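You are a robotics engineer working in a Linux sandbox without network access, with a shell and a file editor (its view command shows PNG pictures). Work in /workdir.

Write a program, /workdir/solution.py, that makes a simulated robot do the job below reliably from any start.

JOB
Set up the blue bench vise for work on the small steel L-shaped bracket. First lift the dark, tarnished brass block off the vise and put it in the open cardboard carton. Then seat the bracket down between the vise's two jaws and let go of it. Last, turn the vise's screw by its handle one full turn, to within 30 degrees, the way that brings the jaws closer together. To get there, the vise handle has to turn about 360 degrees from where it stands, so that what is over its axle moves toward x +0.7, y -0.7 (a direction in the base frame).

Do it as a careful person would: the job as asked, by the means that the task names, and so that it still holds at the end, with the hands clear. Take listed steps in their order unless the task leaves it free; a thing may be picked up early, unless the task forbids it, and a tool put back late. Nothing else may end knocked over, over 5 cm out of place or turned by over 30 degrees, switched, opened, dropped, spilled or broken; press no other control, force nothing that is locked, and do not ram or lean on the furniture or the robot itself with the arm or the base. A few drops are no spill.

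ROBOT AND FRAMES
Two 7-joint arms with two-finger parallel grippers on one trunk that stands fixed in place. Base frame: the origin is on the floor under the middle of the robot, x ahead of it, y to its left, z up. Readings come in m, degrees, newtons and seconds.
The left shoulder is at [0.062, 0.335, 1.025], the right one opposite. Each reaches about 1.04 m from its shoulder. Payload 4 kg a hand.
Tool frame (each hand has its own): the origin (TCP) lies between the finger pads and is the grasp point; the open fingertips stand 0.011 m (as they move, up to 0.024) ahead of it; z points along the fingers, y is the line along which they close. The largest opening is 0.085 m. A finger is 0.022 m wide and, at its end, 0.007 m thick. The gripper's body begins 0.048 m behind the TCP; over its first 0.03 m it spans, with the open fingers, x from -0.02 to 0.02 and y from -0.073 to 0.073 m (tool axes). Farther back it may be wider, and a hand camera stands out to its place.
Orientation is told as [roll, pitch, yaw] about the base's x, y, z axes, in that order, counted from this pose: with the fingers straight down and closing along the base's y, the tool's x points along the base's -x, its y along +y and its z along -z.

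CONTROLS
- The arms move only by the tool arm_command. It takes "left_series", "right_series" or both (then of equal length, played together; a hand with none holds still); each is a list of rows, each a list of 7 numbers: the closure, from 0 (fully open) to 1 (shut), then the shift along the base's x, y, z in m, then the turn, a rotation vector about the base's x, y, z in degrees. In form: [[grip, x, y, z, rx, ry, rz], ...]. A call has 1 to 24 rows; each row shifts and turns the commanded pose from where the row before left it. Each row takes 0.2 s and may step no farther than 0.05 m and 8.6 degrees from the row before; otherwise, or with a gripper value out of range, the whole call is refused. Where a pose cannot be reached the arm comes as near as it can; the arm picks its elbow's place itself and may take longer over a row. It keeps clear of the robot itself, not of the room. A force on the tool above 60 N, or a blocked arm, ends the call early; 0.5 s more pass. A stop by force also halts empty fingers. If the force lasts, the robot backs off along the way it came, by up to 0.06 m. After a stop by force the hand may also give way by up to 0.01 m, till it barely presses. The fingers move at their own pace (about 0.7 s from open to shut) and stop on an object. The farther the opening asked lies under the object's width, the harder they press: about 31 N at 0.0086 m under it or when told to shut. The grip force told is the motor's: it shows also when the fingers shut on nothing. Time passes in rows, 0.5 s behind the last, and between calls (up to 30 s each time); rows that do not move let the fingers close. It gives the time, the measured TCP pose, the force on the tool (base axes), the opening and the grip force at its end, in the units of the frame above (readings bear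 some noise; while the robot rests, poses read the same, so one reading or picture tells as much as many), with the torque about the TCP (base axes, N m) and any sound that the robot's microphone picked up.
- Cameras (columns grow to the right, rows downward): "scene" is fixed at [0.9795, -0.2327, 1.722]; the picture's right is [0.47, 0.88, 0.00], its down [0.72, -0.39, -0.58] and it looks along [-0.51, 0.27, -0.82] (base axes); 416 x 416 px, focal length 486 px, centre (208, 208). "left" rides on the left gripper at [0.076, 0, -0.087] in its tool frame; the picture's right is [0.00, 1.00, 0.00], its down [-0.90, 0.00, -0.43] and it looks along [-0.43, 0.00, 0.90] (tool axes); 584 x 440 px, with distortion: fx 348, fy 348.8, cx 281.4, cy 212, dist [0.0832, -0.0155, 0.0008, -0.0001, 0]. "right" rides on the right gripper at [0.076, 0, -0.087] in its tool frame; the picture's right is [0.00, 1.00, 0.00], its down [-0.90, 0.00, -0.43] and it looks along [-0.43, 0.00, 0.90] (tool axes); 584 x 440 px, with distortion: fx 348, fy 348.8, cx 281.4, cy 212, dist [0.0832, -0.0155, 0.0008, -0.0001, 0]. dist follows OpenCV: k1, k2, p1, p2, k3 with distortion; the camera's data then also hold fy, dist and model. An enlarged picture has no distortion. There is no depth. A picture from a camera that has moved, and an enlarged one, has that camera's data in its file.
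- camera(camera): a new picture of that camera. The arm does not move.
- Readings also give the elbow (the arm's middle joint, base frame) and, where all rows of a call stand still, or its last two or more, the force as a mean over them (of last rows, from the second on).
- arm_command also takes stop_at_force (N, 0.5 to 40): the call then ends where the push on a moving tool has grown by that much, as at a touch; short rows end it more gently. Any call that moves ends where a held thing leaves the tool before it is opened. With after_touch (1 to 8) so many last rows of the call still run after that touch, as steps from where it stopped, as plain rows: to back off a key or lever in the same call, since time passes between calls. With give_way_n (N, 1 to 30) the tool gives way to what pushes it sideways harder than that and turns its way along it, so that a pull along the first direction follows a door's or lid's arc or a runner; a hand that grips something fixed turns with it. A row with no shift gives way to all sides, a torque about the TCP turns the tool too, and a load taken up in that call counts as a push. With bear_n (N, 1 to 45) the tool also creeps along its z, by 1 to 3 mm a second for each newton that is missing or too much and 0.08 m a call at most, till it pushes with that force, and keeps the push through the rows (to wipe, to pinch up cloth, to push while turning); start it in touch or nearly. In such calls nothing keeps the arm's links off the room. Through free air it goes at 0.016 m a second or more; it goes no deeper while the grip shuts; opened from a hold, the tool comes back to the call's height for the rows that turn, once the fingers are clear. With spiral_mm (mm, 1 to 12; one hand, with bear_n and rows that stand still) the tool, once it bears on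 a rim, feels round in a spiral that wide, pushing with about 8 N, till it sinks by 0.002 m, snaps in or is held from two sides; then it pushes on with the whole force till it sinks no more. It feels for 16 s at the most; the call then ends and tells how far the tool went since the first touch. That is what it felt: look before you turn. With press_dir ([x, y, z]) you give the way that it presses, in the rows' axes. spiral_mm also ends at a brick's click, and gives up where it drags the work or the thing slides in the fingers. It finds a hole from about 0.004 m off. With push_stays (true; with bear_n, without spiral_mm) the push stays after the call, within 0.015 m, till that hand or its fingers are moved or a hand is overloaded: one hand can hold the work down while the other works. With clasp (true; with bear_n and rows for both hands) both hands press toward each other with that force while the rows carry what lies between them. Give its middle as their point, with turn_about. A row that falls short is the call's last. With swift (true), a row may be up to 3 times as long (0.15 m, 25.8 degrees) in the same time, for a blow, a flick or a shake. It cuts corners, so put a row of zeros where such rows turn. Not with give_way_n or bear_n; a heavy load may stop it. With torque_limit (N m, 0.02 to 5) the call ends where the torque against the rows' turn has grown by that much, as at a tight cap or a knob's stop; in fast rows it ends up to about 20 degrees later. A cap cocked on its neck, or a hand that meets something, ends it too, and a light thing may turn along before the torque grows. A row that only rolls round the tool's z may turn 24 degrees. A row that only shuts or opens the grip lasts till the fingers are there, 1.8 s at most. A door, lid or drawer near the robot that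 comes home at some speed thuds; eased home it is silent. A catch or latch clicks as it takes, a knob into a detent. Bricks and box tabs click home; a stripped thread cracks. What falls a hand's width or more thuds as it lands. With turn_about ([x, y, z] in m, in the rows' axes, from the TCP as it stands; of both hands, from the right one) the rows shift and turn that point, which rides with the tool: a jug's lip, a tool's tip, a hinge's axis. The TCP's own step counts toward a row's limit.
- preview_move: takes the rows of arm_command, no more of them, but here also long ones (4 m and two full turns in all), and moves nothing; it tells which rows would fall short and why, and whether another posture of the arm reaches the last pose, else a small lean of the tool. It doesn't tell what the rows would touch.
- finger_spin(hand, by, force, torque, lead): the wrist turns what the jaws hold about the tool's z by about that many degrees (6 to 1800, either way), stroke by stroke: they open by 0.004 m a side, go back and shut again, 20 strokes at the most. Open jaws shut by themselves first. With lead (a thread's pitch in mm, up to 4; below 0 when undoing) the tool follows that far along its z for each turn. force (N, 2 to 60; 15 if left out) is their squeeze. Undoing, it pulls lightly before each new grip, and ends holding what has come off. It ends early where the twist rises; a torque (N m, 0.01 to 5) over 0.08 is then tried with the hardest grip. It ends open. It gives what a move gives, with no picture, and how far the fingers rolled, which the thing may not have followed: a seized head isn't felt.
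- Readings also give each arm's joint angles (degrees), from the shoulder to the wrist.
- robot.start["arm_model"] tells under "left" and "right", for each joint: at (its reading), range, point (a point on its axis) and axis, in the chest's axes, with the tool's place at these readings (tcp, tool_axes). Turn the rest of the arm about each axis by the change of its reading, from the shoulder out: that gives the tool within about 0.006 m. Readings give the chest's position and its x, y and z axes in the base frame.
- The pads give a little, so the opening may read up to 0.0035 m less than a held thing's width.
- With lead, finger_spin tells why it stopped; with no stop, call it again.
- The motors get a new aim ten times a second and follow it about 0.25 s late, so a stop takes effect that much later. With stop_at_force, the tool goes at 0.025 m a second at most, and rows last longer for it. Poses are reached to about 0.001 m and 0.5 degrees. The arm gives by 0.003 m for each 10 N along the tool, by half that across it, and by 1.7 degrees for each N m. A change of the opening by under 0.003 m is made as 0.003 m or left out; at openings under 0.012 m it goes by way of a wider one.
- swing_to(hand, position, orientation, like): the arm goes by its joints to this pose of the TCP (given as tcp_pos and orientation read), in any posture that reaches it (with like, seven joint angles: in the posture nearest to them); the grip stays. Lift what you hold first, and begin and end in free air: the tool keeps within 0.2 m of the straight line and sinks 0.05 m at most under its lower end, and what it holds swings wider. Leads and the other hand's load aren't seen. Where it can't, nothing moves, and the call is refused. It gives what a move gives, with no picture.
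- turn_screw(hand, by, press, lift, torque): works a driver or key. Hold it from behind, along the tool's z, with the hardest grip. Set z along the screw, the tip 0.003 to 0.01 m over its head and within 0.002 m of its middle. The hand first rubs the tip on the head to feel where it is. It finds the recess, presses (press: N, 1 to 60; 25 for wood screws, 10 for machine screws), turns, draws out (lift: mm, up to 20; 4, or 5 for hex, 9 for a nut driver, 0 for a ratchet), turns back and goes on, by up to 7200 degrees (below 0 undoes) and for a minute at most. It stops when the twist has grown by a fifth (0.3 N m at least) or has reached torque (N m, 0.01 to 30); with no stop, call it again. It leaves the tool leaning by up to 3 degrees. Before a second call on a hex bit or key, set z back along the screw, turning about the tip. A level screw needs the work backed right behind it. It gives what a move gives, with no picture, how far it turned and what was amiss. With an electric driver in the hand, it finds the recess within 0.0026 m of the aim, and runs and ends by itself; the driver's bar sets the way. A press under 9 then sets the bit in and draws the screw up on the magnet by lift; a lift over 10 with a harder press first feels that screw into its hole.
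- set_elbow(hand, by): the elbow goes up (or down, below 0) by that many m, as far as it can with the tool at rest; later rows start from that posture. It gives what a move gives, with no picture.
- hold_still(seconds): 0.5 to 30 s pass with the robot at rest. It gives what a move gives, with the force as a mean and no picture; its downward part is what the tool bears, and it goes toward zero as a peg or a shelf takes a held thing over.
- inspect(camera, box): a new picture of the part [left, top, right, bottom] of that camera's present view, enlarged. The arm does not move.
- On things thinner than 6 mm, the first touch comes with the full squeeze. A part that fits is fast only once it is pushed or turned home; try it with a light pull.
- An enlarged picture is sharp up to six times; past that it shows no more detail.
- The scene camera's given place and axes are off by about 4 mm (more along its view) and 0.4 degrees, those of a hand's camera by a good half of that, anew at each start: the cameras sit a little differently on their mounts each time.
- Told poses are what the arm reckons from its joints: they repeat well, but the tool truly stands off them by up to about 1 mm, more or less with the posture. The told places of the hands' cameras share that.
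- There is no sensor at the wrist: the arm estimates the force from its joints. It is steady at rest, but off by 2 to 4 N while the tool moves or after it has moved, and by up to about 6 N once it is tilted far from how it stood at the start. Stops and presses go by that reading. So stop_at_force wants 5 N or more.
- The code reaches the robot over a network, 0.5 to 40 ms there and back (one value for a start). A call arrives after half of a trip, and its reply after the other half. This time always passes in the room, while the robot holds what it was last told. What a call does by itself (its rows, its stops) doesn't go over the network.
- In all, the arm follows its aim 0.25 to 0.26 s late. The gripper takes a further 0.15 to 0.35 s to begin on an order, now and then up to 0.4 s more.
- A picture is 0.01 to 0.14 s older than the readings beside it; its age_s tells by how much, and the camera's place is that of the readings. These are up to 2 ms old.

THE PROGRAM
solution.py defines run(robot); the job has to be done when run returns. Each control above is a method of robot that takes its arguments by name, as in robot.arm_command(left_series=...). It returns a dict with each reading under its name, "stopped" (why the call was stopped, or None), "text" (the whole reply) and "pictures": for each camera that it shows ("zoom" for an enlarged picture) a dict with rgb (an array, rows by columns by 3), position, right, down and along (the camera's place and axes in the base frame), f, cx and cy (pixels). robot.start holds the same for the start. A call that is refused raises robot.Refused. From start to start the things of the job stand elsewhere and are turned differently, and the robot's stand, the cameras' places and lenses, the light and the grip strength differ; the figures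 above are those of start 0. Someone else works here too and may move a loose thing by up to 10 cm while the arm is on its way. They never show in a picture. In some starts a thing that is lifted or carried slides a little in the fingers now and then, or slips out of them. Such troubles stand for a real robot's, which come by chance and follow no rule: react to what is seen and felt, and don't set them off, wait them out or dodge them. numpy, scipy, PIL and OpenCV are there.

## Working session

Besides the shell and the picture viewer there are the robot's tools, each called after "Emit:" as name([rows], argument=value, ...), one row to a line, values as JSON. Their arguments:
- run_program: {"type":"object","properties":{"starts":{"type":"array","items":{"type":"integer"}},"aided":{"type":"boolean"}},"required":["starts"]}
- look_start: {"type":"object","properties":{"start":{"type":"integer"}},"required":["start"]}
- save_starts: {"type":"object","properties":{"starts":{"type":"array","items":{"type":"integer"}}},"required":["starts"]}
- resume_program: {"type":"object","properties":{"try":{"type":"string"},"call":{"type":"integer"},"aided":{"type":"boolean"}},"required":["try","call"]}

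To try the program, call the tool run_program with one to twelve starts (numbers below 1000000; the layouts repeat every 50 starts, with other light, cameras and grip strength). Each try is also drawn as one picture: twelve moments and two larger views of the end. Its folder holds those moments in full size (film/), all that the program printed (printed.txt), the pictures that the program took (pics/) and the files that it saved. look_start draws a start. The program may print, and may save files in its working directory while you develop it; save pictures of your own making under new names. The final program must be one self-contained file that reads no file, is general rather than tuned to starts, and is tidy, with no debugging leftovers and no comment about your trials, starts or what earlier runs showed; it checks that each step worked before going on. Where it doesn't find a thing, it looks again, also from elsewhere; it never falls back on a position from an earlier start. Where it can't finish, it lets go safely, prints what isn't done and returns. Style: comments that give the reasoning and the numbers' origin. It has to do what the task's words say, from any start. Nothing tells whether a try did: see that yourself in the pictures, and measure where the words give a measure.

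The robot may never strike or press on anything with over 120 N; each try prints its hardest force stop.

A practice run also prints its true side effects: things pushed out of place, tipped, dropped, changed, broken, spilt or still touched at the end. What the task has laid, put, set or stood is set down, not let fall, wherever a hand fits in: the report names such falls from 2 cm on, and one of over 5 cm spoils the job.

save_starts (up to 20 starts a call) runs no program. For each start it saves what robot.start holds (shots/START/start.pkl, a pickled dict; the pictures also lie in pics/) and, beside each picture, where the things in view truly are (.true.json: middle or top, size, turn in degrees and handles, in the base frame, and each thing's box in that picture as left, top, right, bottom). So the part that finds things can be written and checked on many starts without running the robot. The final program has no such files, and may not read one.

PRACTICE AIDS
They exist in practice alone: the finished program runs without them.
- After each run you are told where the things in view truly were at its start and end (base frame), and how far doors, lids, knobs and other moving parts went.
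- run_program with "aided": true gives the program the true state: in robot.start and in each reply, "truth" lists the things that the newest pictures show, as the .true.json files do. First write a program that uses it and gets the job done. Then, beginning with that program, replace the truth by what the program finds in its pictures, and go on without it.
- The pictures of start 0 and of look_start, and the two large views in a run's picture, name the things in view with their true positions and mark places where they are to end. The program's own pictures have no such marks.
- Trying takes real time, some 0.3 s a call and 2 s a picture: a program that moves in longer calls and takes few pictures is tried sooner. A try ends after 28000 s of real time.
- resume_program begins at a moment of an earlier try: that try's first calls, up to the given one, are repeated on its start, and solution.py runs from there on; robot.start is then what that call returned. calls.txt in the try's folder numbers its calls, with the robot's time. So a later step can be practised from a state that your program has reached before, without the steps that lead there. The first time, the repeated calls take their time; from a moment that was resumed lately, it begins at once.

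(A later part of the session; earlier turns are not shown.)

Emit:
run_program(starts=[111,117,118,120,125,126,128,129,131,134,101,108], aided=true)

```text
start 111: the program ran to its end; ended at 274 s after 122 calls; force stops 0; side effects: none; picture: runs/014_start111/film.png
truly, at the start (base frame, m): tarnished brass manifold middle [0.803, -0.145, 1.014], turned 45.0 degrees; empty pump carton middle [0.569, 0.138, 0.925], turned 173.0 degrees; corner brace middle [0.742, 0.092, 0.902], turned -63.0 degrees; vise jaws top [0.803, -0.145, 0.961], turned -45.0 degrees; vise handle middle [0.746, -0.224, 0.923], turned to 0.0 degrees (shut 0.0, open 2880.0); hand vacuum power button middle [0.449, 0.435, 1.042], slid to -0.0 (shut 0.0, open 0.002)
truly, at the end (base frame, m): tarnished brass manifold middle [0.569, 0.139, 0.908], turned 83.0 degrees; empty pump carton middle [0.569, 0.138, 0.925], turned 173.0 degrees; corner brace middle [0.803, -0.145, 0.973], turned -45.0 degrees; vise jaws top [0.803, -0.145, 0.961], turned -45.0 degrees; vise handle middle [0.746, -0.224, 0.924], turned to 356.0 degrees (shut 0.0, open 2880.0); hand vacuum power button middle [0.449, 0.435, 1.042], slid to -0.0 (shut 0.0, open 0.002); hand vacuum middle [0.392, 0.492, 0.966], turned -45.0 degrees
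truly, parts that move: vise handle turns from 0 (shut) to 2880 (open) degrees: 0 at the start, 0 to 356 on the way, 356 at the end; hand vacuum power button slides from 0 (shut) to 2 (open) mm: -0 at the start, -0 to -0 on the way, -0 at the end; vise jaw slides from 0 (shut) to 40 (open) mm: 0 at the start, 0 to 4.9 on the way, 4.9 at the end; copper coupling drawer slides from 0 (shut) to 110 (open) mm: 0 at the start, 0 to 0 on the way, 0 at the end; rack wheel drawer slides from 0 (shut) to 110 (open) mm: 0 at the start, 0 to 0 on the way, 0 at the end; tine cap drawer slides from 0 (shut) to 110 (open) mm: 0 at the start, 0 to 0 on the way, 0 at the end; aerator drawer slides from 0 (shut) to 110 (open) mm: 0 at the start, 0 to 0 on the way, 0 at the end; hose barb drawer slides from 0 (shut) to 110 (open) mm: -0 at the start, -0 to -0 on the way, -0 at the end
Trying again: the block slipped out of the fingers.
Done: the block is in the carton, the bracket in the vise, and the screw turned.
END real 804s cpu 81s calls 122 pictures 31 robot 274.2s elbow 1.23 force 13

start 117: the program ran to its end; ended at 334 s after 136 calls; force stops 0; side effects: none; picture: runs/014_start117/film.png
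truly, at the start (base frame, m): tarnished brass manifold middle [0.803, -0.074, 1.014], turned 45.0 degrees; empty pump carton middle [0.517, 0.302, 0.925], turned 28.0 degrees; corner brace middle [0.853, 0.112, 0.902], turned 104.0 degrees; vise jaws top [0.803, -0.074, 0.961], turned -45.0 degrees; vise handle middle [0.746, -0.153, 0.923], turned to 0.0 degrees (shut 0.0, open 2880.0); hand vacuum middle [0.392, 0.563, 0.966], turned -45.0 degrees
truly, at the end (base frame, m): tarnished brass manifold middle [0.515, 0.301, 0.908], turned 33.0 degrees; empty pump carton middle [0.517, 0.302, 0.925], turned 28.0 degrees; corner brace middle [0.801, -0.077, 0.973], turned -137.0 degrees; vise jaws top [0.803, -0.074, 0.961], turned -45.0 degrees; vise handle middle [0.746, -0.153, 0.924], turned to 357.8 degrees (shut 0.0, open 2880.0); hand vacuum middle [0.392, 0.563, 0.966], turned -45.0 degrees; hex nut drawer middle [0.487, 0.885, 1.054], slid to -0.0 (shut 0.0, open 0.11); wall anchor drawer middle [0.559, 0.813, 0.984], slid to -0.0 (shut 0.0, open 0.11); fender washer drawer middle [0.487, 0.885, 0.984], slid to 0.0 (shut 0.0, open 0.11)
truly, parts that move: vise handle turns from 0 (shut) to 2880 (open) degrees: 0 at the start, 0 to 357.8 on the way, 357.8 at the end; hex nut drawer slides from 0 (shut) to 110 (open) mm: -0 at the start, -0 to -0 on the way, -0 at the end; wall anchor drawer slides from 0 (shut) to 110 (open) mm: -0 at the start, -0 to -0 on the way, -0 at the end; fender washer drawer slides from 0 (shut) to 110 (open) mm: 0 at the start, 0 to 0 on the way, 0 at the end; vise jaw slides from 0 (shut) to 40 (open) mm: 0 at the start, 0 to 5 on the way, 5 at the end; copper cap drawer slides from 0 (shut) to 110 (open) mm: -0 at the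 start, -0 to -0 on the way, -0 at the end; aerator drawer slides from 0 (shut) to 110 (open) mm: 0 at the start, 0 to 0 on the way, 0 at the end; cartridge fuse drawer slides from 0 (shut) to 110 (open) mm: -0 at the start, -0 to -0 on the way, -0 at the end
Trying again: the fingers did not close on the bracket as planned.
Done: the block is in the carton, the bracket in the vise, and the screw turned.
END real 894s cpu 97s calls 136 pictures 34 robot 334.5s elbow 1.17 force 20

start 118: the program ran to its end; ended at 230 s after 106 calls; force stops 0; side effects: none; picture: runs/014_start118/film.png
truly, at the start (base frame, m): tarnished brass manifold middle [0.732, -0.074, 1.014], turned 45.0 degrees; empty pump carton middle [0.54, 0.189, 0.925], turned 43.0 degrees; corner brace middle [0.666, 0.179, 0.902], turned -23.0 degrees; vise jaws top [0.732, -0.074, 0.961], turned -45.0 degrees; vise handle middle [0.675, -0.153, 0.923], turned to 0.0 degrees (shut 0.0, open 2880.0); hand vacuum power button middle [0.378, 0.506, 1.042], slid to -0.0 (shut 0.0, open 0.002); vise jaw middle [0.708, -0.098, 0.963], slid to 0.0 (shut 0.0, open 0.04)
truly, at the end (base frame, m): tarnished brass manifold middle [0.531, 0.179, 0.908], turned 46.0 degrees; empty pump carton middle [0.54, 0.189, 0.925], turned 43.0 degrees; corner brace middle [0.73, -0.078, 0.973], turned 45.0 degrees; vise jaws top [0.732, -0.074, 0.961], turned -45.0 degrees; vise handle middle [0.675, -0.153, 0.923], turned to 358.6 degrees (shut 0.0, open 2880.0); hand vacuum power button middle [0.378, 0.506, 1.042], slid to -0.0 (shut 0.0, open 0.002); hand vacuum middle [0.321, 0.563, 0.966], turned -45.0 degrees
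truly, parts that move: vise handle turns from 0 (shut) to 2880 (open) degrees: 0 at the start, 0 to 358.6 on the way, 358.6 at the end; hand vacuum power button slides from 0 (shut) to 2 (open) mm: -0 at the start, -0 to -0 on the way, -0 at the end; vise jaw slides from 0 (shut) to 40 (open) mm: 0 at the start, 0 to 5 on the way, 5 at the end; aerator drawer slides from 0 (shut) to 110 (open) mm: 0 at the start, 0 to 0 on the way, 0 at the end; rack wheel drawer slides from 0 (shut) to 110 (open) mm: 0 at the start, 0 to 0 on the way, 0 at the end; tine cap drawer slides from 0 (shut) to 110 (open) mm: 0 at the start, 0 to 0 on the way, 0 at the end; copper cap drawer slides from 0 (shut) to 110 (open) mm: -0 at the start, -0 to -0 on the way, -0 at the end
Trying again: the fingers did not close on the bracket as planned.
Done: the block is in the carton, the bracket in the vise, and the screw turned.
END real 672s cpu 71s calls 106 pictures 29 robot 229.8s elbow 1.21 force 12

start 120: the program ran to its end; ended at 216 s after 96 calls; force stops 0; side effects: none; picture: runs/014_start120/film.png
truly, at the start (base frame, m): tarnished brass manifold middle [0.803, -0.074, 1.014], turned 45.0 degrees; empty pump carton middle [0.519, 0.312, 0.925], turned -148.0 degrees; corner brace middle [0.744, 0.013, 0.902], turned 39.0 degrees; vise handle middle [0.746, -0.153, 0.923], turned to 0.0 degrees (shut 0.0, open 2880.0)
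truly, at the end (base frame, m): tarnished brass manifold middle [0.512, 0.312, 0.908], turned 38.0 degrees; empty pump carton middle [0.519, 0.313, 0.925], turned -148.0 degrees; corner brace middle [0.801, -0.073, 0.973], turned 44.0 degrees; vise jaws top [0.803, -0.074, 0.961], turned -45.0 degrees; vise handle middle [0.746, -0.153, 0.924], turned to 354.9 degrees (shut 0.0, open 2880.0); hand vacuum middle [0.392, 0.563, 0.966], turned -45.0 degrees; coin cell drawer middle [0.559, 0.813, 1.199], slid to 0.0 (shut 0.0, open 0.11); machine screw drawer middle [0.559, 0.813, 1.124], slid to 0.0 (shut 0.0, open 0.11); wood screw drawer middle [0.487, 0.885, 1.124], slid to 0.0 (shut 0.0, open 0.11); penlight cell drawer middle [0.63, 0.742, 1.199], slid to -0.0 (shut 0.0, open 0.11); hex bolt drawer middle [0.63, 0.742, 1.124], slid to -0.0 (shut 0.0, open 0.11); wing nut drawer middle [0.559, 0.813, 1.054], slid to 0.0 (shut 0.0, open 0.11); hex nut drawer middle [0.487, 0.885, 1.054], slid to -0.0 (shut 0.0, open 0.11); cap nut drawer middle [0.63, 0.742, 1.054], slid to 0.0 (shut 0.0, open 0.11); wall anchor drawer middle [0.559, 0.813, 0.984], slid to -0.0 (shut 0.0, open 0.11); ground screw drawer middle [0.701, 0.671, 1.199], slid to 0.0 (shut 0.0, open 0.11)
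truly, parts that move: vise handle turns from 0 (shut) to 2880 (open) degrees: 0 at the start, 0 to 354.9 on the way, 354.9 at the end; coin cell drawer slides from 0 (shut) to 110 (open) mm: 0 at the start, 0 to 0 on the way, 0 at the end; penlight cell drawer slides from 0 (shut) to 110 (open) mm: -0 at the start, -0 to -0 on the way, -0 at the end; machine screw drawer slides from 0 (shut) to 110 (open) mm: 0 at the start, 0 to 0 on the way, 0 at the end; hex bolt drawer slides from 0 (shut) to 110 (open) mm: -0 at the start, -0 to -0 on the way, -0 at the end; wood screw drawer slides from 0 (shut) to 110 (open) mm: 0 at the start, 0 to 0 on the way, 0 at the end; wing nut drawer slides from 0 (shut) to 110 (open) mm: 0 at the start, 0 to 0 on the way, 0 at the end; hex nut drawer slides from 0 (shut) to 110 (open) mm: -0 at the start, -0 to -0 on the way, -0 at the end
Done: the block is in the carton, the bracket in the vise, and the screw turned.
END real 650s cpu 66s calls 96 pictures 28 robot 216.1s elbow 1.26 force 14

start 125: the program ran to its end; ended at 233 s after 108 calls; force stops 0; side effects: none; picture: runs/014_start125/film.png
truly, at the start (base frame, m): tarnished brass manifold middle [0.67, 0.465, 1.014], turned 90.0 degrees; empty pump carton middle [0.48, 0.539, 0.925], turned 91.0 degrees; corner brace middle [0.599, 0.654, 0.902], turned 47.0 degrees; vise jaws top [0.67, 0.465, 0.961], turned 0.0 degrees; vise handle middle [0.686, 0.369, 0.923], turned to 0.0 degrees (shut 0.0, open 2880.0); pipe wrench middle [0.33, 0.685, 0.905], turned 0.0 degrees; vise jaw middle [0.67, 0.431, 0.963], slid to 0.0 (shut 0.0, open 0.04)
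truly, at the end (base frame, m): tarnished brass manifold middle [0.482, 0.538, 0.908], turned 1.0 degrees; empty pump carton middle [0.48, 0.539, 0.925], turned 91.0 degrees; corner brace middle [0.67, 0.465, 0.973], turned 92.0 degrees; vise jaws top [0.67, 0.465, 0.961], turned 0.0 degrees; vise handle middle [0.686, 0.369, 0.923], turned to 359.7 degrees (shut 0.0, open 2880.0); pipe wrench middle [0.33, 0.685, 0.905], turned 0.0 degrees; o-ring drawer middle [0.299, 0.92, 1.124], slid to 0.0 (shut 0.0, open 0.11); hose washer drawer middle [0.198, 0.92, 1.124], slid to 0.0 (shut 0.0, open 0.11); spring clamp drawer middle [0.4, 0.92, 1.124], slid to 0.0 (shut 0.0, open 0.11); compression nut drawer middle [0.299, 0.92, 1.054], slid to 0.0 (shut 0.0, open 0.11); ferrule drawer middle [0.198, 0.92, 1.054], slid to 0.0 (shut 0.0, open 0.11); ground screw drawer middle [0.071, 0.92, 1.199], slid to 0.0 (shut 0.0, open 0.11); microswitch drawer middle [0.071, 0.92, 1.269], slid to -0.0 (shut 0.0, open 0.11); brass elbow drawer middle [0.4, 0.92, 1.054], slid to 0.0 (shut 0.0, open 0.11); carriage bolt drawer middle [0.071, 0.92, 1.124], slid to -0.0 (shut 0.0, open 0.11); pipe plug drawer middle [0.299, 0.92, 0.984], slid to -0.0 (shut 0.0, open 0.11)
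truly, parts that move: vise handle turns from 0 (shut) to 2880 (open) degrees: 0 at the start, 0 to 359.7 on the way, 359.7 at the end; vise jaw slides from 0 (shut) to 40 (open) mm: 0 at the start, 0 to 5 on the way, 5 at the end; o-ring drawer slides from 0 (shut) to 110 (open) mm: 0 at the start, 0 to 0 on the way, 0 at the end; hose washer drawer slides from 0 (shut) to 110 (open) mm: 0 at the start, 0 to 0 on the way, 0 at the end; spring clamp drawer slides from 0 (shut) to 110 (open) mm: 0 at the start, 0 to 0 on the way, 0 at the end; compression nut drawer slides from 0 (shut) to 110 (open) mm: 0 at the start, 0 to 0 on the way, 0 at the end; ferrule drawer slides from 0 (shut) to 110 (open) mm: 0 at the start, 0 to 0 on the way, 0 at the end; ground screw drawer slides from 0 (shut) to 110 (open) mm: 0 at the start, 0 to 0 on the way, 0 at the end
Trying again: the bracket slipped out of the fingers.
Done: the block is in the carton, the bracket in the vise, and the screw turned.
END real 721s cpu 75s calls 108 pictures 29 robot 232.8s elbow 1.19 force 17

start 126: the program ran to its end; ended at 232 s after 104 calls; force stops 0; side effects: none; picture: runs/014_start126/film.png
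truly, at the start (base frame, m): tarnished brass manifold middle [0.803, -0.074, 1.014], turned 45.0 degrees; empty pump carton middle [0.513, 0.264, 0.925], turned -139.0 degrees; corner brace middle [0.769, 0.179, 0.902], turned -130.0 degrees; vise jaws top [0.803, -0.074, 0.961], turned -45.0 degrees; vise handle middle [0.746, -0.153, 0.923], turned to 0.0 degrees (shut 0.0, open 2880.0)
truly, at the end (base frame, m): empty pump carton middle [0.514, 0.264, 0.925], turned -139.0 degrees; corner brace middle [0.803, -0.075, 0.973], turned -138.0 degrees; vise jaws top [0.803, -0.074, 0.961], turned -45.0 degrees; vise handle middle [0.746, -0.153, 0.924], turned to 356.1 degrees (shut 0.0, open 2880.0); hand vacuum middle [0.392, 0.563, 0.966], turned -45.0 degrees; coin cell drawer middle [0.559, 0.813, 1.199], slid to 0.0 (shut 0.0, open 0.11); small relay drawer middle [0.559, 0.813, 1.269], slid to -0.0 (shut 0.0, open 0.11); thermostat disc drawer middle [0.487, 0.885, 1.199], slid to 0.0 (shut 0.0, open 0.11); plug fuse drawer middle [0.487, 0.885, 1.269], slid to 0.0 (shut 0.0, open 0.11); machine screw drawer middle [0.559, 0.813, 1.124], slid to 0.0 (shut 0.0, open 0.11); wood screw drawer middle [0.487, 0.885, 1.124], slid to 0.0 (shut 0.0, open 0.11); penlight cell drawer middle [0.63, 0.742, 1.199], slid to -0.0 (shut 0.0, open 0.11); capacitor drawer middle [0.63, 0.742, 1.269], slid to 0.0 (shut 0.0, open 0.11); hex bolt drawer middle [0.63, 0.742, 1.124], slid to -0.0 (shut 0.0, open 0.11); wing nut drawer middle [0.559, 0.813, 1.054], slid to 0.0 (shut 0.0, open 0.11); hex nut drawer middle [0.487, 0.885, 1.054], slid to -0.0 (shut 0.0, open 0.11)
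truly, parts that move: vise handle turns from 0 (shut) to 2880 (open) degrees: 0 at the start, 0 to 356.1 on the way, 356.1 at the end; coin cell drawer slides from 0 (shut) to 110 (open) mm: 0 at the start, 0 to 0 on the way, 0 at the end; penlight cell drawer slides from 0 (shut) to 110 (open) mm: -0 at the start, -0 to -0 on the way, -0 at the end; small relay drawer slides from 0 (shut) to 110 (open) mm: -0 at the start, -0 to -0 on the way, -0 at the end; capacitor drawer slides from 0 (shut) to 110 (open) mm: 0 at the start, 0 to 0 on the way, 0 at the end; machine screw drawer slides from 0 (shut) to 110 (open) mm: 0 at the start, 0 to 0 on the way, 0 at the end; hex bolt drawer slides from 0 (shut) to 110 (open) mm: -0 at the start, -0 to -0 on the way, -0 at the end; thermostat disc drawer slides from 0 (shut) to 110 (open) mm: 0 at the start, 0 to 0 on the way, 0 at the end
Trying again: the block slipped out of the fingers.
Done: the block is in the carton, the bracket in the vise, and the screw turned.
END real 726s cpu 68s calls 104 pictures 27 robot 232.2s elbow 1.20 force 20

start 128: the program ran to its end; ended at 249 s after 110 calls; force stops 0; side effects: none; picture: runs/014_start128/film.png
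truly, at the start (base frame, m): tarnished brass manifold middle [0.803, -0.074, 1.014], turned 45.0 degrees; empty pump carton middle [0.499, 0.23, 0.925], turned -55.0 degrees; corner brace middle [0.675, 0.177, 0.902], turned -129.0 degrees; vise jaws top [0.803, -0.074, 0.961], turned -45.0 degrees; vise handle middle [0.746, -0.153, 0.923], turned to 0.0 degrees (shut 0.0, open 2880.0)
truly, at the end (base frame, m): tarnished brass manifold middle [0.497, 0.231, 0.908], turned 36.0 degrees; empty pump carton middle [0.499, 0.23, 0.925], turned -55.0 degrees; corner brace middle [0.801, -0.074, 0.973], turned -138.0 degrees; vise jaws top [0.803, -0.074, 0.961], turned -45.0 degrees; vise handle middle [0.746, -0.153, 0.924], turned to 354.8 degrees (shut 0.0, open 2880.0); hand vacuum middle [0.392, 0.563, 0.966], turned -45.0 degrees; coin cell drawer middle [0.559, 0.813, 1.199], slid to 0.0 (shut 0.0, open 0.11); thermostat disc drawer middle [0.487, 0.885, 1.199], slid to 0.0 (shut 0.0, open 0.11); machine screw drawer middle [0.559, 0.813, 1.124], slid to 0.0 (shut 0.0, open 0.11); wood screw drawer middle [0.487, 0.885, 1.124], slid to 0.0 (shut 0.0, open 0.11); penlight cell drawer middle [0.63, 0.742, 1.199], slid to -0.0 (shut 0.0, open 0.11); hex bolt drawer middle [0.63, 0.742, 1.124], slid to -0.0 (shut 0.0, open 0.11); wing nut drawer middle [0.559, 0.813, 1.054], slid to 0.0 (shut 0.0, open 0.11); hex nut drawer middle [0.487, 0.885, 1.054], slid to -0.0 (shut 0.0, open 0.11); cap nut drawer middle [0.63, 0.742, 1.054], slid to 0.0 (shut 0.0, open 0.11); wall anchor drawer middle [0.559, 0.813, 0.984], slid to -0.0 (shut 0.0, open 0.11)
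truly, parts that move: vise handle turns from 0 (shut) to 2880 (open) degrees: 0 at the start, 0 to 354.8 on the way, 354.8 at the end; coin cell drawer slides from 0 (shut) to 110 (open) mm: 0 at the start, 0 to 0 on the way, 0 at the end; penlight cell drawer slides from 0 (shut) to 110 (open) mm: -0 at the start, -0 to -0 on the way, -0 at the end; machine screw drawer slides from 0 (shut) to 110 (open) mm: 0 at the start, 0 to 0 on the way, 0 at the end; hex bolt drawer slides from 0 (shut) to 110 (open) mm: -0 at the start, -0 to -0 on the way, -0 at the end; thermostat disc drawer slides from 0 (shut) to 110 (open) mm: 0 at the start, 0 to 0 on the way, 0 at the end; wood screw drawer slides from 0 (shut) to 110 (open) mm: 0 at the start, 0 to 0 on the way, 0 at the end; wing nut drawer slides from 0 (shut) to 110 (open) mm: 0 at the start, 0 to 0 on the way, 0 at the end
  !!MISSED bracket right #23
  !!MISSED bracket right #28
Done: the block is in the carton, the bracket in the vise, and the screw turned.
END real 717s cpu 70s calls 110 pictures 33 robot 249.3s elbow 1.25 force 11

start 129: the program ran to its end; ended at 244 s after 109 calls; force stops 0; side effects: none; picture: runs/014_start129/film.png
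truly, at the start (base frame, m): tarnished brass manifold middle [0.732, -0.074, 1.014], turned 45.0 degrees; empty pump carton middle [0.499, 0.295, 0.925], turned -50.0 degrees; corner brace middle [0.613, 0.076, 0.902], turned 9.0 degrees; vise jaws top [0.732, -0.074, 0.961], turned -45.0 degrees; vise handle middle [0.675, -0.153, 0.923], turned to 0.0 degrees (shut 0.0, open 2880.0); vise jaw middle [0.708, -0.098, 0.963], slid to 0.0 (shut 0.0, open 0.04)
truly, at the end (base frame, m): tarnished brass manifold middle [0.504, 0.289, 0.908], turned 40.0 degrees; empty pump carton middle [0.499, 0.294, 0.925], turned -50.0 degrees; corner brace middle [0.732, -0.076, 0.973], turned 44.0 degrees; vise jaws top [0.732, -0.074, 0.961], turned -45.0 degrees; vise handle middle [0.675, -0.153, 0.924], turned to 356.4 degrees (shut 0.0, open 2880.0); hand vacuum middle [0.321, 0.563, 0.966], turned -45.0 degrees
truly, parts that move: vise handle turns from 0 (shut) to 2880 (open) degrees: 0 at the start, 0 to 356.4 on the way, 356.4 at the end; vise jaw slides from 0 (shut) to 40 (open) mm: 0 at the start, 0 to 5 on the way, 5 at the end; copper cap drawer slides from 0 (shut) to 110 (open) mm: -0 at the start, -0 to -0 on the way, -0 at the end; rack wheel drawer slides from 0 (shut) to 110 (open) mm: 0 at the start, 0 to 0 on the way, 0 at the end; tine cap drawer slides from 0 (shut) to 110 (open) mm: 0 at the start, 0 to 0 on the way, 0 at the end
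  !!MISSED bracket right #22
  !!MISSED bracket right #28
Done: the block is in the carton, the bracket in the vise, and the screw turned.
END real 712s cpu 70s calls 109 pictures 32 robot 243.7s elbow 1.26 force 18

start 131: the program ran to its end; ended at 214 s after 94 calls; force stops 0; side effects: none; picture: runs/014_start131/film.png
truly, at the start (base frame, m): tarnished brass manifold middle [0.803, -0.145, 1.014], turned 45.0 degrees; empty pump carton middle [0.559, 0.123, 0.925], turned 56.0 degrees; corner brace middle [0.738, 0.047, 0.902], turned -39.0 degrees; vise jaws top [0.803, -0.145, 0.961], turned -45.0 degrees; vise handle middle [0.746, -0.224, 0.923], turned to 0.0 degrees (shut 0.0, open 2880.0); hand vacuum power button middle [0.449, 0.435, 1.042], slid to -0.0 (shut 0.0, open 0.002); hand vacuum middle [0.392, 0.492, 0.966], turned -45.0 degrees
truly, at the end (base frame, m): tarnished brass manifold middle [0.553, 0.113, 0.908], turned -34.0 degrees; empty pump carton middle [0.557, 0.122, 0.925], turned 57.0 degrees; corner brace middle [0.802, -0.145, 0.973], turned -46.0 degrees; vise jaws top [0.803, -0.145, 0.961], turned -45.0 degrees; vise handle middle [0.746, -0.224, 0.924], turned to 357.9 degrees (shut 0.0, open 2880.0); hand vacuum middle [0.392, 0.492, 0.966], turned -45.0 degrees
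truly, parts that move: vise handle turns from 0 (shut) to 2880 (open) degrees: 0 at the start, 0 to 357.9 on the way, 357.9 at the end; hand vacuum power button slides from 0 (shut) to 2 (open) mm: -0 at the start, -0 to -0 on the way, -0 at the end; vise jaw slides from 0 (shut) to 40 (open) mm: 0 at the start, 0 to 5 on the way, 5 at the end; rack wheel drawer slides from 0 (shut) to 110 (open) mm: 0 at the start, 0 to 0 on the way, 0 at the end; water heater dial turns from 0 (shut) to 240 (open) degrees: 120 at the start, 120 to 120 on the way, 120 at the end
Done: the block is in the carton, the bracket in the vise, and the screw turned.
END real 673s cpu 58s calls 94 pictures 25 robot 214.2s elbow 1.24 force 11

start 134: the program ran to its end; ended at 230 s after 97 calls; force stops 0; side effects: none; picture: runs/014_start134/film.png
truly, at the start (base frame, m): tarnished brass manifold middle [0.767, -0.11, 1.014], turned 45.0 degrees; empty pump carton middle [0.545, 0.121, 0.925], turned 45.0 degrees; corner brace middle [0.716, -0.064, 0.902], turned -142.0 degrees; vise jaws top [0.767, -0.11, 0.961], turned -45.0 degrees; vise handle middle [0.711, -0.189, 0.923], turned to 0.0 degrees (shut 0.0, open 2880.0)
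truly, at the end (base frame, m): tarnished brass manifold middle [0.545, 0.123, 0.908], turned 42.0 degrees; empty pump carton middle [0.545, 0.121, 0.925], turned 45.0 degrees; corner brace middle [0.767, -0.108, 0.973], turned -45.0 degrees; vise jaws top [0.767, -0.11, 0.961], turned -45.0 degrees; vise handle middle [0.711, -0.189, 0.923], turned to 358.5 degrees (shut 0.0, open 2880.0); hand vacuum middle [0.357, 0.527, 0.966], turned -45.0 degrees; coin cell drawer middle [0.523, 0.778, 1.199], slid to 0.0 (shut 0.0, open 0.11); thermostat disc drawer middle [0.452, 0.85, 1.199], slid to 0.0 (shut 0.0, open 0.11); machine screw drawer middle [0.523, 0.778, 1.124], slid to 0.0 (shut 0.0, open 0.11); wood screw drawer middle [0.452, 0.85, 1.124], slid to 0.0 (shut 0.0, open 0.11); penlight cell drawer middle [0.595, 0.707, 1.199], slid to -0.0 (shut 0.0, open 0.11); hex bolt drawer middle [0.595, 0.707, 1.124], slid to -0.0 (shut 0.0, open 0.11); wing nut drawer middle [0.523, 0.778, 1.054], slid to 0.0 (shut 0.0, open 0.11); hex nut drawer middle [0.452, 0.85, 1.054], slid to -0.0 (shut 0.0, open 0.11); cap nut drawer middle [0.595, 0.707, 1.054], slid to 0.0 (shut 0.0, open 0.11); wall anchor drawer middle [0.523, 0.778, 0.984], slid to -0.0 (shut 0.0, open 0.11)
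truly, parts that move: vise handle turns from 0 (shut) to 2880 (open) degrees: 0 at the start, 0 to 358.5 on the way, 358.5 at the end; penlight cell drawer slides from 0 (shut) to 110 (open) mm: -0 at the start, -0 to -0 on the way, -0 at the end; coin cell drawer slides from 0 (shut) to 110 (open) mm: 0 at the start, 0 to 0 on the way, 0 at the end; hex bolt drawer slides from 0 (shut) to 110 (open) mm: -0 at the start, -0 to -0 on the way, -0 at the end; machine screw drawer slides from 0 (shut) to 110 (open) mm: 0 at the start, 0 to 0 on the way, 0 at the end; ground screw drawer slides from 0 (shut) to 110 (open) mm: 0 at the start, 0 to 0 on the way, 0 at the end; microswitch drawer slides from 0 (shut) to 110 (open) mm: -0 at the start, -0 to -0 on the way, -0 at the end; cap nut drawer slides from 0 (shut) to 110 (open) mm: 0 at the start, 0 to 0 on the way, 0 at the end
Done: the block is in the carton, the bracket in the vise, and the screw turned.
END real 736s cpu 66s calls 97 pictures 28 robot 230.3s elbow 1.25 force 16

start 101: the program ran to its end; ended at 198 s after 89 calls; force stops 0; side effects: none; picture: runs/014_start101/film.png
truly, at the start (base frame, m): tarnished brass manifold middle [0.67, 0.515, 1.014], turned 90.0 degrees; empty pump carton middle [0.525, 0.509, 0.925], turned 174.0 degrees; corner brace middle [0.648, 0.663, 0.902], turned 75.0 degrees; vise jaws top [0.67, 0.515, 0.961], turned 0.0 degrees; vise handle middle [0.686, 0.42, 0.923], turned to 0.0 degrees (shut 0.0, open 2880.0); vise jaw middle [0.67, 0.481, 0.963], slid to 0.0 (shut 0.0, open 0.04); pipe wrench middle [0.33, 0.735, 0.905], turned 0.0 degrees
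truly, at the end (base frame, m): tarnished brass manifold middle [0.525, 0.51, 0.908], turned 85.0 degrees; empty pump carton middle [0.525, 0.509, 0.925], turned 174.0 degrees; corner brace middle [0.669, 0.516, 0.973], turned 85.0 degrees; vise jaws top [0.67, 0.515, 0.961], turned 0.0 degrees; vise handle middle [0.686, 0.42, 0.924], turned to 356.0 degrees (shut 0.0, open 2880.0); pipe wrench middle [0.33, 0.735, 0.905], turned 0.0 degrees; hose washer drawer middle [0.198, 0.97, 1.124], slid to 0.0 (shut 0.0, open 0.11); compression nut drawer middle [0.299, 0.97, 1.054], slid to 0.0 (shut 0.0, open 0.11); hand vacuum middle [-0.071, 0.675, 0.966], turned 0.0 degrees; ferrule drawer middle [0.198, 0.97, 1.054], slid to 0.0 (shut 0.0, open 0.11); ground screw drawer middle [0.071, 0.97, 1.199], slid to 0.0 (shut 0.0, open 0.11); microswitch drawer middle [0.071, 0.97, 1.269], slid to -0.0 (shut 0.0, open 0.11); carriage bolt drawer middle [0.071, 0.97, 1.124], slid to -0.0 (shut 0.0, open 0.11)
truly, parts that move: vise handle turns from 0 (shut) to 2880 (open) degrees: 0 at the start, 0 to 356 on the way, 356 at the end; vise jaw slides from 0 (shut) to 40 (open) mm: 0 at the start, 0 to 4.9 on the way, 4.9 at the end; hose washer drawer slides from 0 (shut) to 110 (open) mm: 0 at the start, 0 to 0 on the way, 0 at the end; compression nut drawer slides from 0 (shut) to 110 (open) mm: 0 at the start, 0 to 0 on the way, 0 at the end; ferrule drawer slides from 0 (shut) to 110 (open) mm: 0 at the start, 0 to 0 on the way, 0 at the end; ground screw drawer slides from 0 (shut) to 110 (open) mm: 0 at the start, 0 to 0 on the way, 0 at the end; microswitch drawer slides from 0 (shut) to 110 (open) mm: -0 at the start, -0 to -0 on the way, -0 at the end; carriage bolt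 drawer slides from 0 (shut) to 110 (open) mm: -0 at the start, -0 to -0 on the way, -0 at the end
Done: the block is in the carton, the bracket in the vise, and the screw turned.
END real 599s cpu 61s calls 89 pictures 25 robot 198.0s elbow 1.22 force 17

start 108: the program ran to its end; ended at 332 s after 154 calls; force stops 0; side effects: none; picture: runs/014_start108/film.png
truly, at the start (base frame, m): tarnished brass manifold middle [0.62, 0.515, 1.014], turned 90.0 degrees; empty pump carton middle [0.261, 0.542, 0.925], turned 114.0 degrees; corner brace middle [0.724, 0.578, 0.902], turned -99.0 degrees; vise jaws top [0.62, 0.515, 0.961], turned 0.0 degrees; vise handle middle [0.636, 0.419, 0.923], turned to 0.0 degrees (shut 0.0, open 2880.0); vise jaw middle [0.62, 0.481, 0.963], slid to 0.0 (shut 0.0, open 0.04); pipe wrench middle [0.28, 0.735, 0.905], turned 0.0 degrees
truly, at the end (base frame, m): tarnished brass manifold middle [0.258, 0.546, 0.908], turned 24.0 degrees; empty pump carton middle [0.262, 0.542, 0.925], turned 114.0 degrees; corner brace middle [0.621, 0.516, 0.973], turned -180.0 degrees; vise jaws top [0.62, 0.515, 0.961], turned 0.0 degrees; vise handle middle [0.636, 0.419, 0.924], turned to 358.1 degrees (shut 0.0, open 2880.0); pipe wrench middle [0.28, 0.735, 0.905], turned 0.0 degrees; vise jaw middle [0.62, 0.486, 0.963], slid to 0.005 (shut 0.0, open 0.04)
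truly, parts that move: vise handle turns from 0 (shut) to 2880 (open) degrees: 0 at the start, 0 to 358.1 on the way, 358.1 at the end; vise jaw slides from 0 (shut) to 40 (open) mm: 0 at the start, 0 to 5 on the way, 5 at the end
  !!WRONG block left #28 8 mm 0 deg
Trying again: the block did not touch down where it should.
Trying again: the block did not touch down where it should.
Trying again: the block did not touch down where it should.
Trying again: the block did not touch down where it should.
Trying again: the block did not touch down where it should.
Trying again: the block slipped out of the fingers.
Done: the block is in the carton, the bracket in the vise, and the screw turned.
END real 925s cpu 112s calls 154 pictures 35 robot 332.4s elbow 1.24 force 19
```

```bash
cd /workdir; sed -n '1,200p' runs/014_start108/debug.txt | cut -c1-215 | sed -n '12,125p'
```

```text
  search bracket in #16 left zoom 1.0s 0.96 err [ 0.6 -0.5  0.2] [0.  0.  0.3] tilt0 up [0. 0. 1.]
   #18 l n19 g0.00  t39.5 p[ 230.2  521.8 1075.6] w85.0 F[ 0.1  0.9 -0.2] q[-28 -21  13 119   7  65 -10] e1.42  
  search carton in #19 left 2.2s 0.77 err [ 0.2 -0.9  0.2] [ 0.   0.  -0.7] tilt0 up [0. 0. 1.]
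   #21 l n11 g0.00  t44.8 p[ 272.4  587.2 1224.4] w85.0 F[-2.6 -2.3  2.6] q[-30   4  23  70  -2 107   3] e1.44  
   #23 l n18 g0.00  t49.1 p[ 596.1  490.9 1178.7] w85.0 F[-0.5  0.1  0.4] q[ -5  25  12  53   4  88 -34] e1.41  
  search block in #24 left 0.8s 0.84 err [ 0.2 -0.1  0.2] [0.  0.  0.4] tilt0 up [0. 0. 1.]
  search block in #25 left zoom 0.8s 0.97 err [0.2 0.3 0.2] [ 0.   0.  -0.4] tilt0 up [0. 0. 1.]
  plan 4s [] l w28 c0.0 lean1@-52 tilt1 deep14 | l w28 c1.0 lean1@-136 tilt0 deep14 |
   #27 l n10 g0.00  t57.6 p[ 619.6  519.8 1094.5] w85.0 F[-1.  -1.   1.8] q[-14  42  16  36 -12 102 -65] e1.34  
  search block in #28 left 1.1s 0.77 err [ 0.5 -8.2  0.2] [0.  0.  0.3] tilt0 up [0. 0. 1.]
  !!WRONG block left #28 8 mm 0 deg
   #29 l n1 g0.46  t60.2 p[ 619.6  519.6 1094.7] w46.4 F[-1.1 -1.1  1.9] q[-14  42  16  36 -12 102 -65] e1.34  
   #30 l n1 g0.46  t60.9 p[ 619.5  510.7 1094.4] w46.4 F[-0.9  1.7  1.4] q[-13  42  17  37 -12 102 -67] e1.34  
   #31 l n12 g0.46 S7 t63.8 p[ 621.2  510.9 1034.6] w46.4 F[0.2 0.1 2.3] q[-12  40  16  51 -12  89 -66] e1.34  
  advance short 0.7
   #32 l n1 g1.00  t65.1 p[ 620.9  511.  1034.5] w28.1 F[-1.3 -0.4  2.9] q[-12  40  16  51 -12  90 -66] e1.34  
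   #33 l n7 g1.00 S20 t68.0 p[ 621.3  510.5 1094.6] w28.1 F[-1.2 -0.7 -4.6] q[-13  41  17  38 -12 101 -67] e1.34  
  picked w28.1
   #35 l n19 g1.00  t72.6 p[ 264.5  545.1 1017.7] w28.1 F[-0.6 -0.4 -1.1] q[-32   1  15 111   0  69  24] e1.45  
  search carton in #36 left 1.9s 0.49 err [ 1.4 -0.5  0.2] [ 0.   0.  -1.2] tilt0 up [0. 0. 1.]
  confirm carton True 0.48 err [ 1.5 -0.4  0.2] [ 0.   0.  -0.7] tilt0 up [0. 0. 1.]
  in hand block err [-8.1 -3.6  3.3] [-0.5 -0.1  0.3] tilt2 up [-0.  0.  1.]
  placing 0s l w28 c1.0 lean1@-130 tilt1 deep14 detour 0.00
   #37 l n1 g1.00  t75.7 p[ 264.7  545.1 1017.8] w28.1 F[-0.6 -0.4 -1. ] q[-32   1  15 111   0  69  24] e1.45  
   #38 l n17 g1.00 S7 t77.4 p[265.2 545.5 999.1] w28.1 F[ 0.5 -1.6 -1.5] q[-33   3  15 113  -1  66  24] e1.45 stopped in row 6 (left hand): the force on the tool changed by as much as was asked; the c 
  advance short 62.4
   #39 l n2 g1.00 S20 t78.7 p[ 265.5  544.9 1017.8] w28.1 F[-0.2 -1.9 -3.6] q[-32   1  15 111   0  69  24] e1.45  
Trying again: the block did not touch down where it should.
  placing 1s l w28 c1.9 lean1@161 tilt1 deep14 detour 0.05
   #41 l n5 g1.00  t80.8 p[ 267.9  538.8 1017.6] w28.1 F[-1.8  0.4 -2.4] q[-31   0  14 112   1  68  21] e1.45  
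  search carton in #42 left 2.0s 0.50 err [ 1.3 -0.9  0.2] [ 0.   0.  -1.4] tilt0 up [0. 0. 1.]
  confirm carton True 0.49 err [ 0.7 -0.9  0.2] [ 0.   0.  -0.7] tilt0 up [0. 0. 1.]
  in hand block err [-7.8 -3.5  3.2] [ 0.9  0.  -0.5] tilt1 up [ 0. -0.  1.]
  placing 1s l w28 c1.9 lean1@161 tilt1 deep14 detour 0.01
   #43 l n1 g1.00  t84.2 p[ 267.9  536.9 1017.9] w28.1 F[-1.2  0.8 -2.4] q[-30   0  13 112   2  69  20] e1.45  
   #44 l n17 g1.00 S7 t85.8 p[267.9 537.2 998.3] w28.1 F[ 0.4 -1.3 -3.1] q[-31   2  13 114   1  65  20] e1.45 stopped in row 6 (left hand): the force on the tool changed by as much as was asked; the c 
  advance short 61.5
   #45 l n2 g1.00 S20 t87.2 p[ 267.4  537.7 1017.4] w28.1 F[-0.4  0.6 -5. ] q[-31   0  14 112   1  68  20] e1.45  
Trying again: the block did not touch down where it should.
  placing 1s l w28 c2.8 lean1@-108 tilt1 deep14 detour 0.06
   #47 l n5 g1.00  t89.7 p[ 262.9  547.2 1018.3] w28.1 F[-0.8 -0.3 -2. ] q[-33   1  16 111  -1  69  26] e1.45  
  search carton in #48 left 2.7s 0.50 err [ 1.5 -0.7  0.2] [ 0.   0.  -1.6] tilt0 up [0. 0. 1.]
  confirm carton True 0.46 err [ 1.9 -0.3  0.2] [ 0.   0.  -0.7] tilt0 up [0. 0. 1.]
  in hand block err [-7.5 -3.8  2.9] [-1.  -0.6 -0.6] tilt1 up [-0. -0.  1.]
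  placing 1s l w28 c2.8 lean1@-104 tilt1 deep14 detour 0.01
   #49 l n1 g1.00  t94.1 p[ 265.   548.3 1018.4] w28.1 F[-0.8 -1.2 -3.1] q[-33   2  16 110  -1  69  25] e1.45  
   #50 l n17 g1.00 S7 t95.9 p[264.1 548.  997.4] w28.1 F[-0.1 -1.8 -1.9] q[-33   3  16 113  -2  65  26] e1.44 stopped in row 6 (left hand): the force on the tool changed by as much as was asked; the c 
  advance short 60.5
   #51 l n3 g1.00 S20 t97.2 p[ 264.9  548.5 1018.8] w28.1 F[-0.3 -0.8 -1.9] q[-32   2  16 110  -1  69  25] e1.45  
Trying again: the block did not touch down where it should.
  placing 1s l w28 c2.9 lean1@-107 tilt1 deep14 detour 0.29
   #53 l n8 g1.00  t100.4 p[ 263.1  549.  1017.4] w28.1 F[ 0.   0.3 -1.1] q[-32   2  16 111  -1  69   0] e1.45  
  search carton in #54 left 3.0s 0.54 err [2.1 0.5 0.2] [ 0.   0.  -1.8] tilt0 up [0. 0. 1.]
  confirm carton True 0.56 err [3.9 0.4 0.2] [ 0.   0.  -0.7] tilt0 up [0. 0. 1.]
  in hand block err [-5.5 -6.1  3.1] [-0.3  0.   0. ] tilt0 up [-0.  0.  1.]
  placing 1s l w28 c2.9 lean1@-116 tilt0 deep14 detour 0.01
   #55 l n1 g1.00  t105.3 p[ 265.7  550.7 1017.4] w28.1 F[-0.7  0.9 -1.3] q[-32   2  16 110  -1  69  -1] e1.45  
   #56 l n17 g1.00 S7 t107.2 p[265.9 550.3 996.3] w28.1 F[-0.4  1.3 -2.5] q[-32   3  16 113  -1  65   0] e1.44 stopped in row 6 (left hand): the force on the tool changed by as much as was asked; the c 
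  advance short 59.6
   #57 l n3 g1.00 S20 t108.5 p[ 265.   551.3 1017.4] w28.1 F[-0.3 -0.7 -3.8] q[-32   2  16 110  -1  69   0] e1.45  
Trying again: the block did not touch down where it should.
  placing 1s l w28 c3.6 lean5@-78 tilt4 deep14 detour 0.11
   #59 l n5 g1.00  t111.0 p[ 272.   535.  1019.9] w28.1 F[ 0.1 -0.1 -1.9] q[-32   2  17 110  -4  71   2] e1.45  
  search carton in #60 left 1.8s 0.52 err [1.4 0.3 0.2] [ 0.   0.  -1.5] tilt0 up [0. 0. 1.]
  confirm carton True 0.50 err [ 0.  -0.3  0.2] [ 0.   0.  -0.7] tilt0 up [0. 0. 1.]
  in hand block err [-6.  -6.3  2.7] [-3.8 -1.6  0. ] tilt4 up [-0.1  0.   1. ]
  placing 1s l w28 c3.7 lean7@-129 tilt6 deep14 detour 0.30
   #62 l n8 g1.00  t116.0 p[ 270.7  535.7 1020.9] w28.1 F[ 0.6 -1.4 -0.7] q[-31   5  15 107  -2  75  24] e1.44  
  search carton in #63 left 1.8s 0.52 err [2.1 0.4 0.2] [ 0.   0.  -1.8] tilt0 up [0. 0. 1.]
  confirm carton True 0.53 err [3.1 1.  0.2] [ 0.   0.  -0.7] tilt0 up [0. 0. 1.]
  in hand block err [-8.2 -3.6  4. ] [-4.9  3.5 -0.4] tilt4 up [-0.1  0.1  1. ]
  placing 1s l w28 c3.7 lean7@-129 tilt6 deep14 detour 0.02
   #64 l n1 g1.00  t119.4 p[ 273.8  537.7 1020.7] w28.1 F[-0.5 -0.9 -1.3] q[-32   6  15 106  -2  76  25] e1.44  
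   #65 l n17 g1.00 S7 t121.1 p[273.6 538.1 999.4] w28.1 F[-0.3 -1.2 -2.4] q[-32   7  16 109  -3  72  25] e1.44 stopped in row 6 (left hand): the force on the tool changed by as much as was asked; the c 
  advance short 59.4
   #66 l n3 g1.00 S20 t122.5 p[ 273.8  537.7 1021.6] w28.1 F[-0.5 -1.1 -5. ] q[-31   6  15 106  -2  76  24] e1.44  
Trying again: the block did not touch down where it should.
  placing 1s l w28 c2.9 lean1@-149 tilt1 deep14 detour 0.31
  placing 1s l w28 c0.1 lean2@-143 tilt1 deep14 detour 0.53
   #68 l n10 g1.00  t126.7 p[360.1 608.8 984.1] w28.1 F[-0.3 -0.5 -1.6] q[-32  18  15  96  -5  67  25] e1.42  
  in hand block err [-7.7 -4.   4.8] [-0.5  0.5  0.1] tilt1 up [-0.  0.  1.]
  placing 1s l w28 c0.1 lean1@-149 tilt0 deep14 detour 0.01
   #70 l n1 g1.00  t128.4 p[361.5 609.6 984.8] w28.1 F[-1.2 -0.5 -2.1] q[-32  18  15  97  -5  67  25] e1.42  
   #71 l n11 g1.00 S7 t131.1 p[361.4 609.7 931.1] w28.1 F[-1.4 -0.8 -1.2] q[-32  22  15 102  -6  58  26] e1.41  
  advance short 0.3
   #72 l n15 g1.00 S7 t132.8 p[361.  609.6 929.4] w28.1 F[-0.7 -1.  -0.8] q[-32  22  15 102  -6  58  26] e1.41 stopped in row 6 (left hand): the force on the tool changed by as much as was asked; the c 
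  advance short 19.6
   #73 l n1 g0.58  t134.2 p[361.  609.6 929.4] w36.3 F[-0.3 -1.3  1.4] q[-32  22  15 102  -6  58  26] e1.41  
   #74 l n7 g0.58 S20 t137.0 p[361.4 609.7 989.6] w36.3 F[1.3 0.  0.3] q[-31  18  15  96  -4  68  24] e1.42  
   #75 l n1 g0.00  t138.5 p[361.4 609.8 989.7] w85.0 F[ 1.4 -0.1  0.3] q[-31  18  15  96  -4  68  24] e1.42  
  search block in #76 left 1.0s 0.69 err [ 0.6 -0.2  0.2] [ 0.   0.  -0.3] tilt0 up [0. 0. 1.]
  plan 8s [] l w28 c0.2 lean20@-157 tilt0 deep17 | l w28 c1.8 lean18@-156 tilt2 deep17 |
   #78 l n7 g0.00  t149.5 p[371.1 614.2 988.9] w85.0 F[-1.6 -1.2  2.3] q[-30  33  16  77  -1  91  22] e1.38  
  search block in #79 left 1.0s 0.70 err [ 0.4 -1.1  0.2] [0.  0.  0.3] tilt0 up [0. 0. 1.]
   #80 l n1 g0.46  t152.0 p[371.1 614.2 988.9] w46.4 F[-1.6 -1.2  2.3] q[-30  33  16  77  -1  90  22] e1.38  
   #81 l n1 g0.46  t152.7 p[371.6 613.4 988.8] w46.4 F[-0.9 -1.6  1.4] q[-30  33  16  77  -1  91  21] e1.38  
   #82 l n12 g0.46 S7 t155.6 p[371.9 613.3 928.3] w46.0 F[ 0.5 -2.2  1.5] q[-29  36  15  83  -2  81  20] e1.37  
  advance short 0.9
   #83 l n1 g1.00  t157.2 p[371.8 613.2 928.4] w28.1 F[ 0.8 -1.9  1.3] q[-29  36  15  83  -2  81  20] e1.37  
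   #84 l n6 g1.00 S20 t159.2 p[371.5 613.4 969.1] w0.0 F[-1.1  0.5  0. ] q[-29  33  16  79  -1  87  20] e1.38 stopped in row 5 (left hand): the held thing left the tool; the commanded pose is now the  
Trying again: the block slipped out of the fingers.
   #85 l n4 g1.00 S20 t160.9 p[371.3 613.8 999.6] w0.0 F[ 0.1 -1.3  0.1] q[-29  32  16  76  -1  92  21] e1.38  
   #86 l n1 g0.00  t162.6 p[371.2 613.8 998.7] w85.0 F[ 0.2 -1.4  0.4] q[-29  32  16  76  -1  92  21] e1.38  
  search block in #87 left 1.0s 0.68 err [0.5 0.1 0.2] [ 0.   0.  -1.1] tilt0 up [0. 0. 1.]
  search block in #87 left LEAN 4.9s nothing
  search carton in #88 left 2.4s 0.70 err [0.4 0.1 0.2] [ 0.   0.  -0.5] tilt0 up [0. 0. 1.]
  plan 8s [] l w28 c0.7 lean22@-155 tilt0 deep22 | l w28 c1.2 lean23@-156 tilt1 deep22 |
   #90 l n5 g0.00  t180.3 p[354.6 606.1 991.3] w85.0 F[-0.6 -0.3  1.2] q[-30  32  16  79  -1  91  20] e1.38  
  search block in #91 left 1.0s 0.64 err [0.6 0.2 0.2] [ 0.   0.  -0.8] tilt0 up [0. 0. 1.]
  search block in #91 left LEAN 4.9s nothing
   #92 l n1 g0.46  t187.7 p[354.8 606.1 991.2] w46.0 F[-0.7 -0.3  1.2] q[-30  32  16  79  -1  91  20] e1.38  
   #93 l n1 g0.46  t188.4 p[354.8 606.2 991.3] w46.0 F[-0.8 -0.4  1.2] q[-30  32  16  79  -1  92  20] e1.38  
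   #94 l n13 g0.46 S7 t191.5 p[354.8 606.5 931. ] w46.0 F[-1.6  0.3  5.1] q[-30  35  15  84  -2  83  20] e1.37  
  advance short 0.1
```

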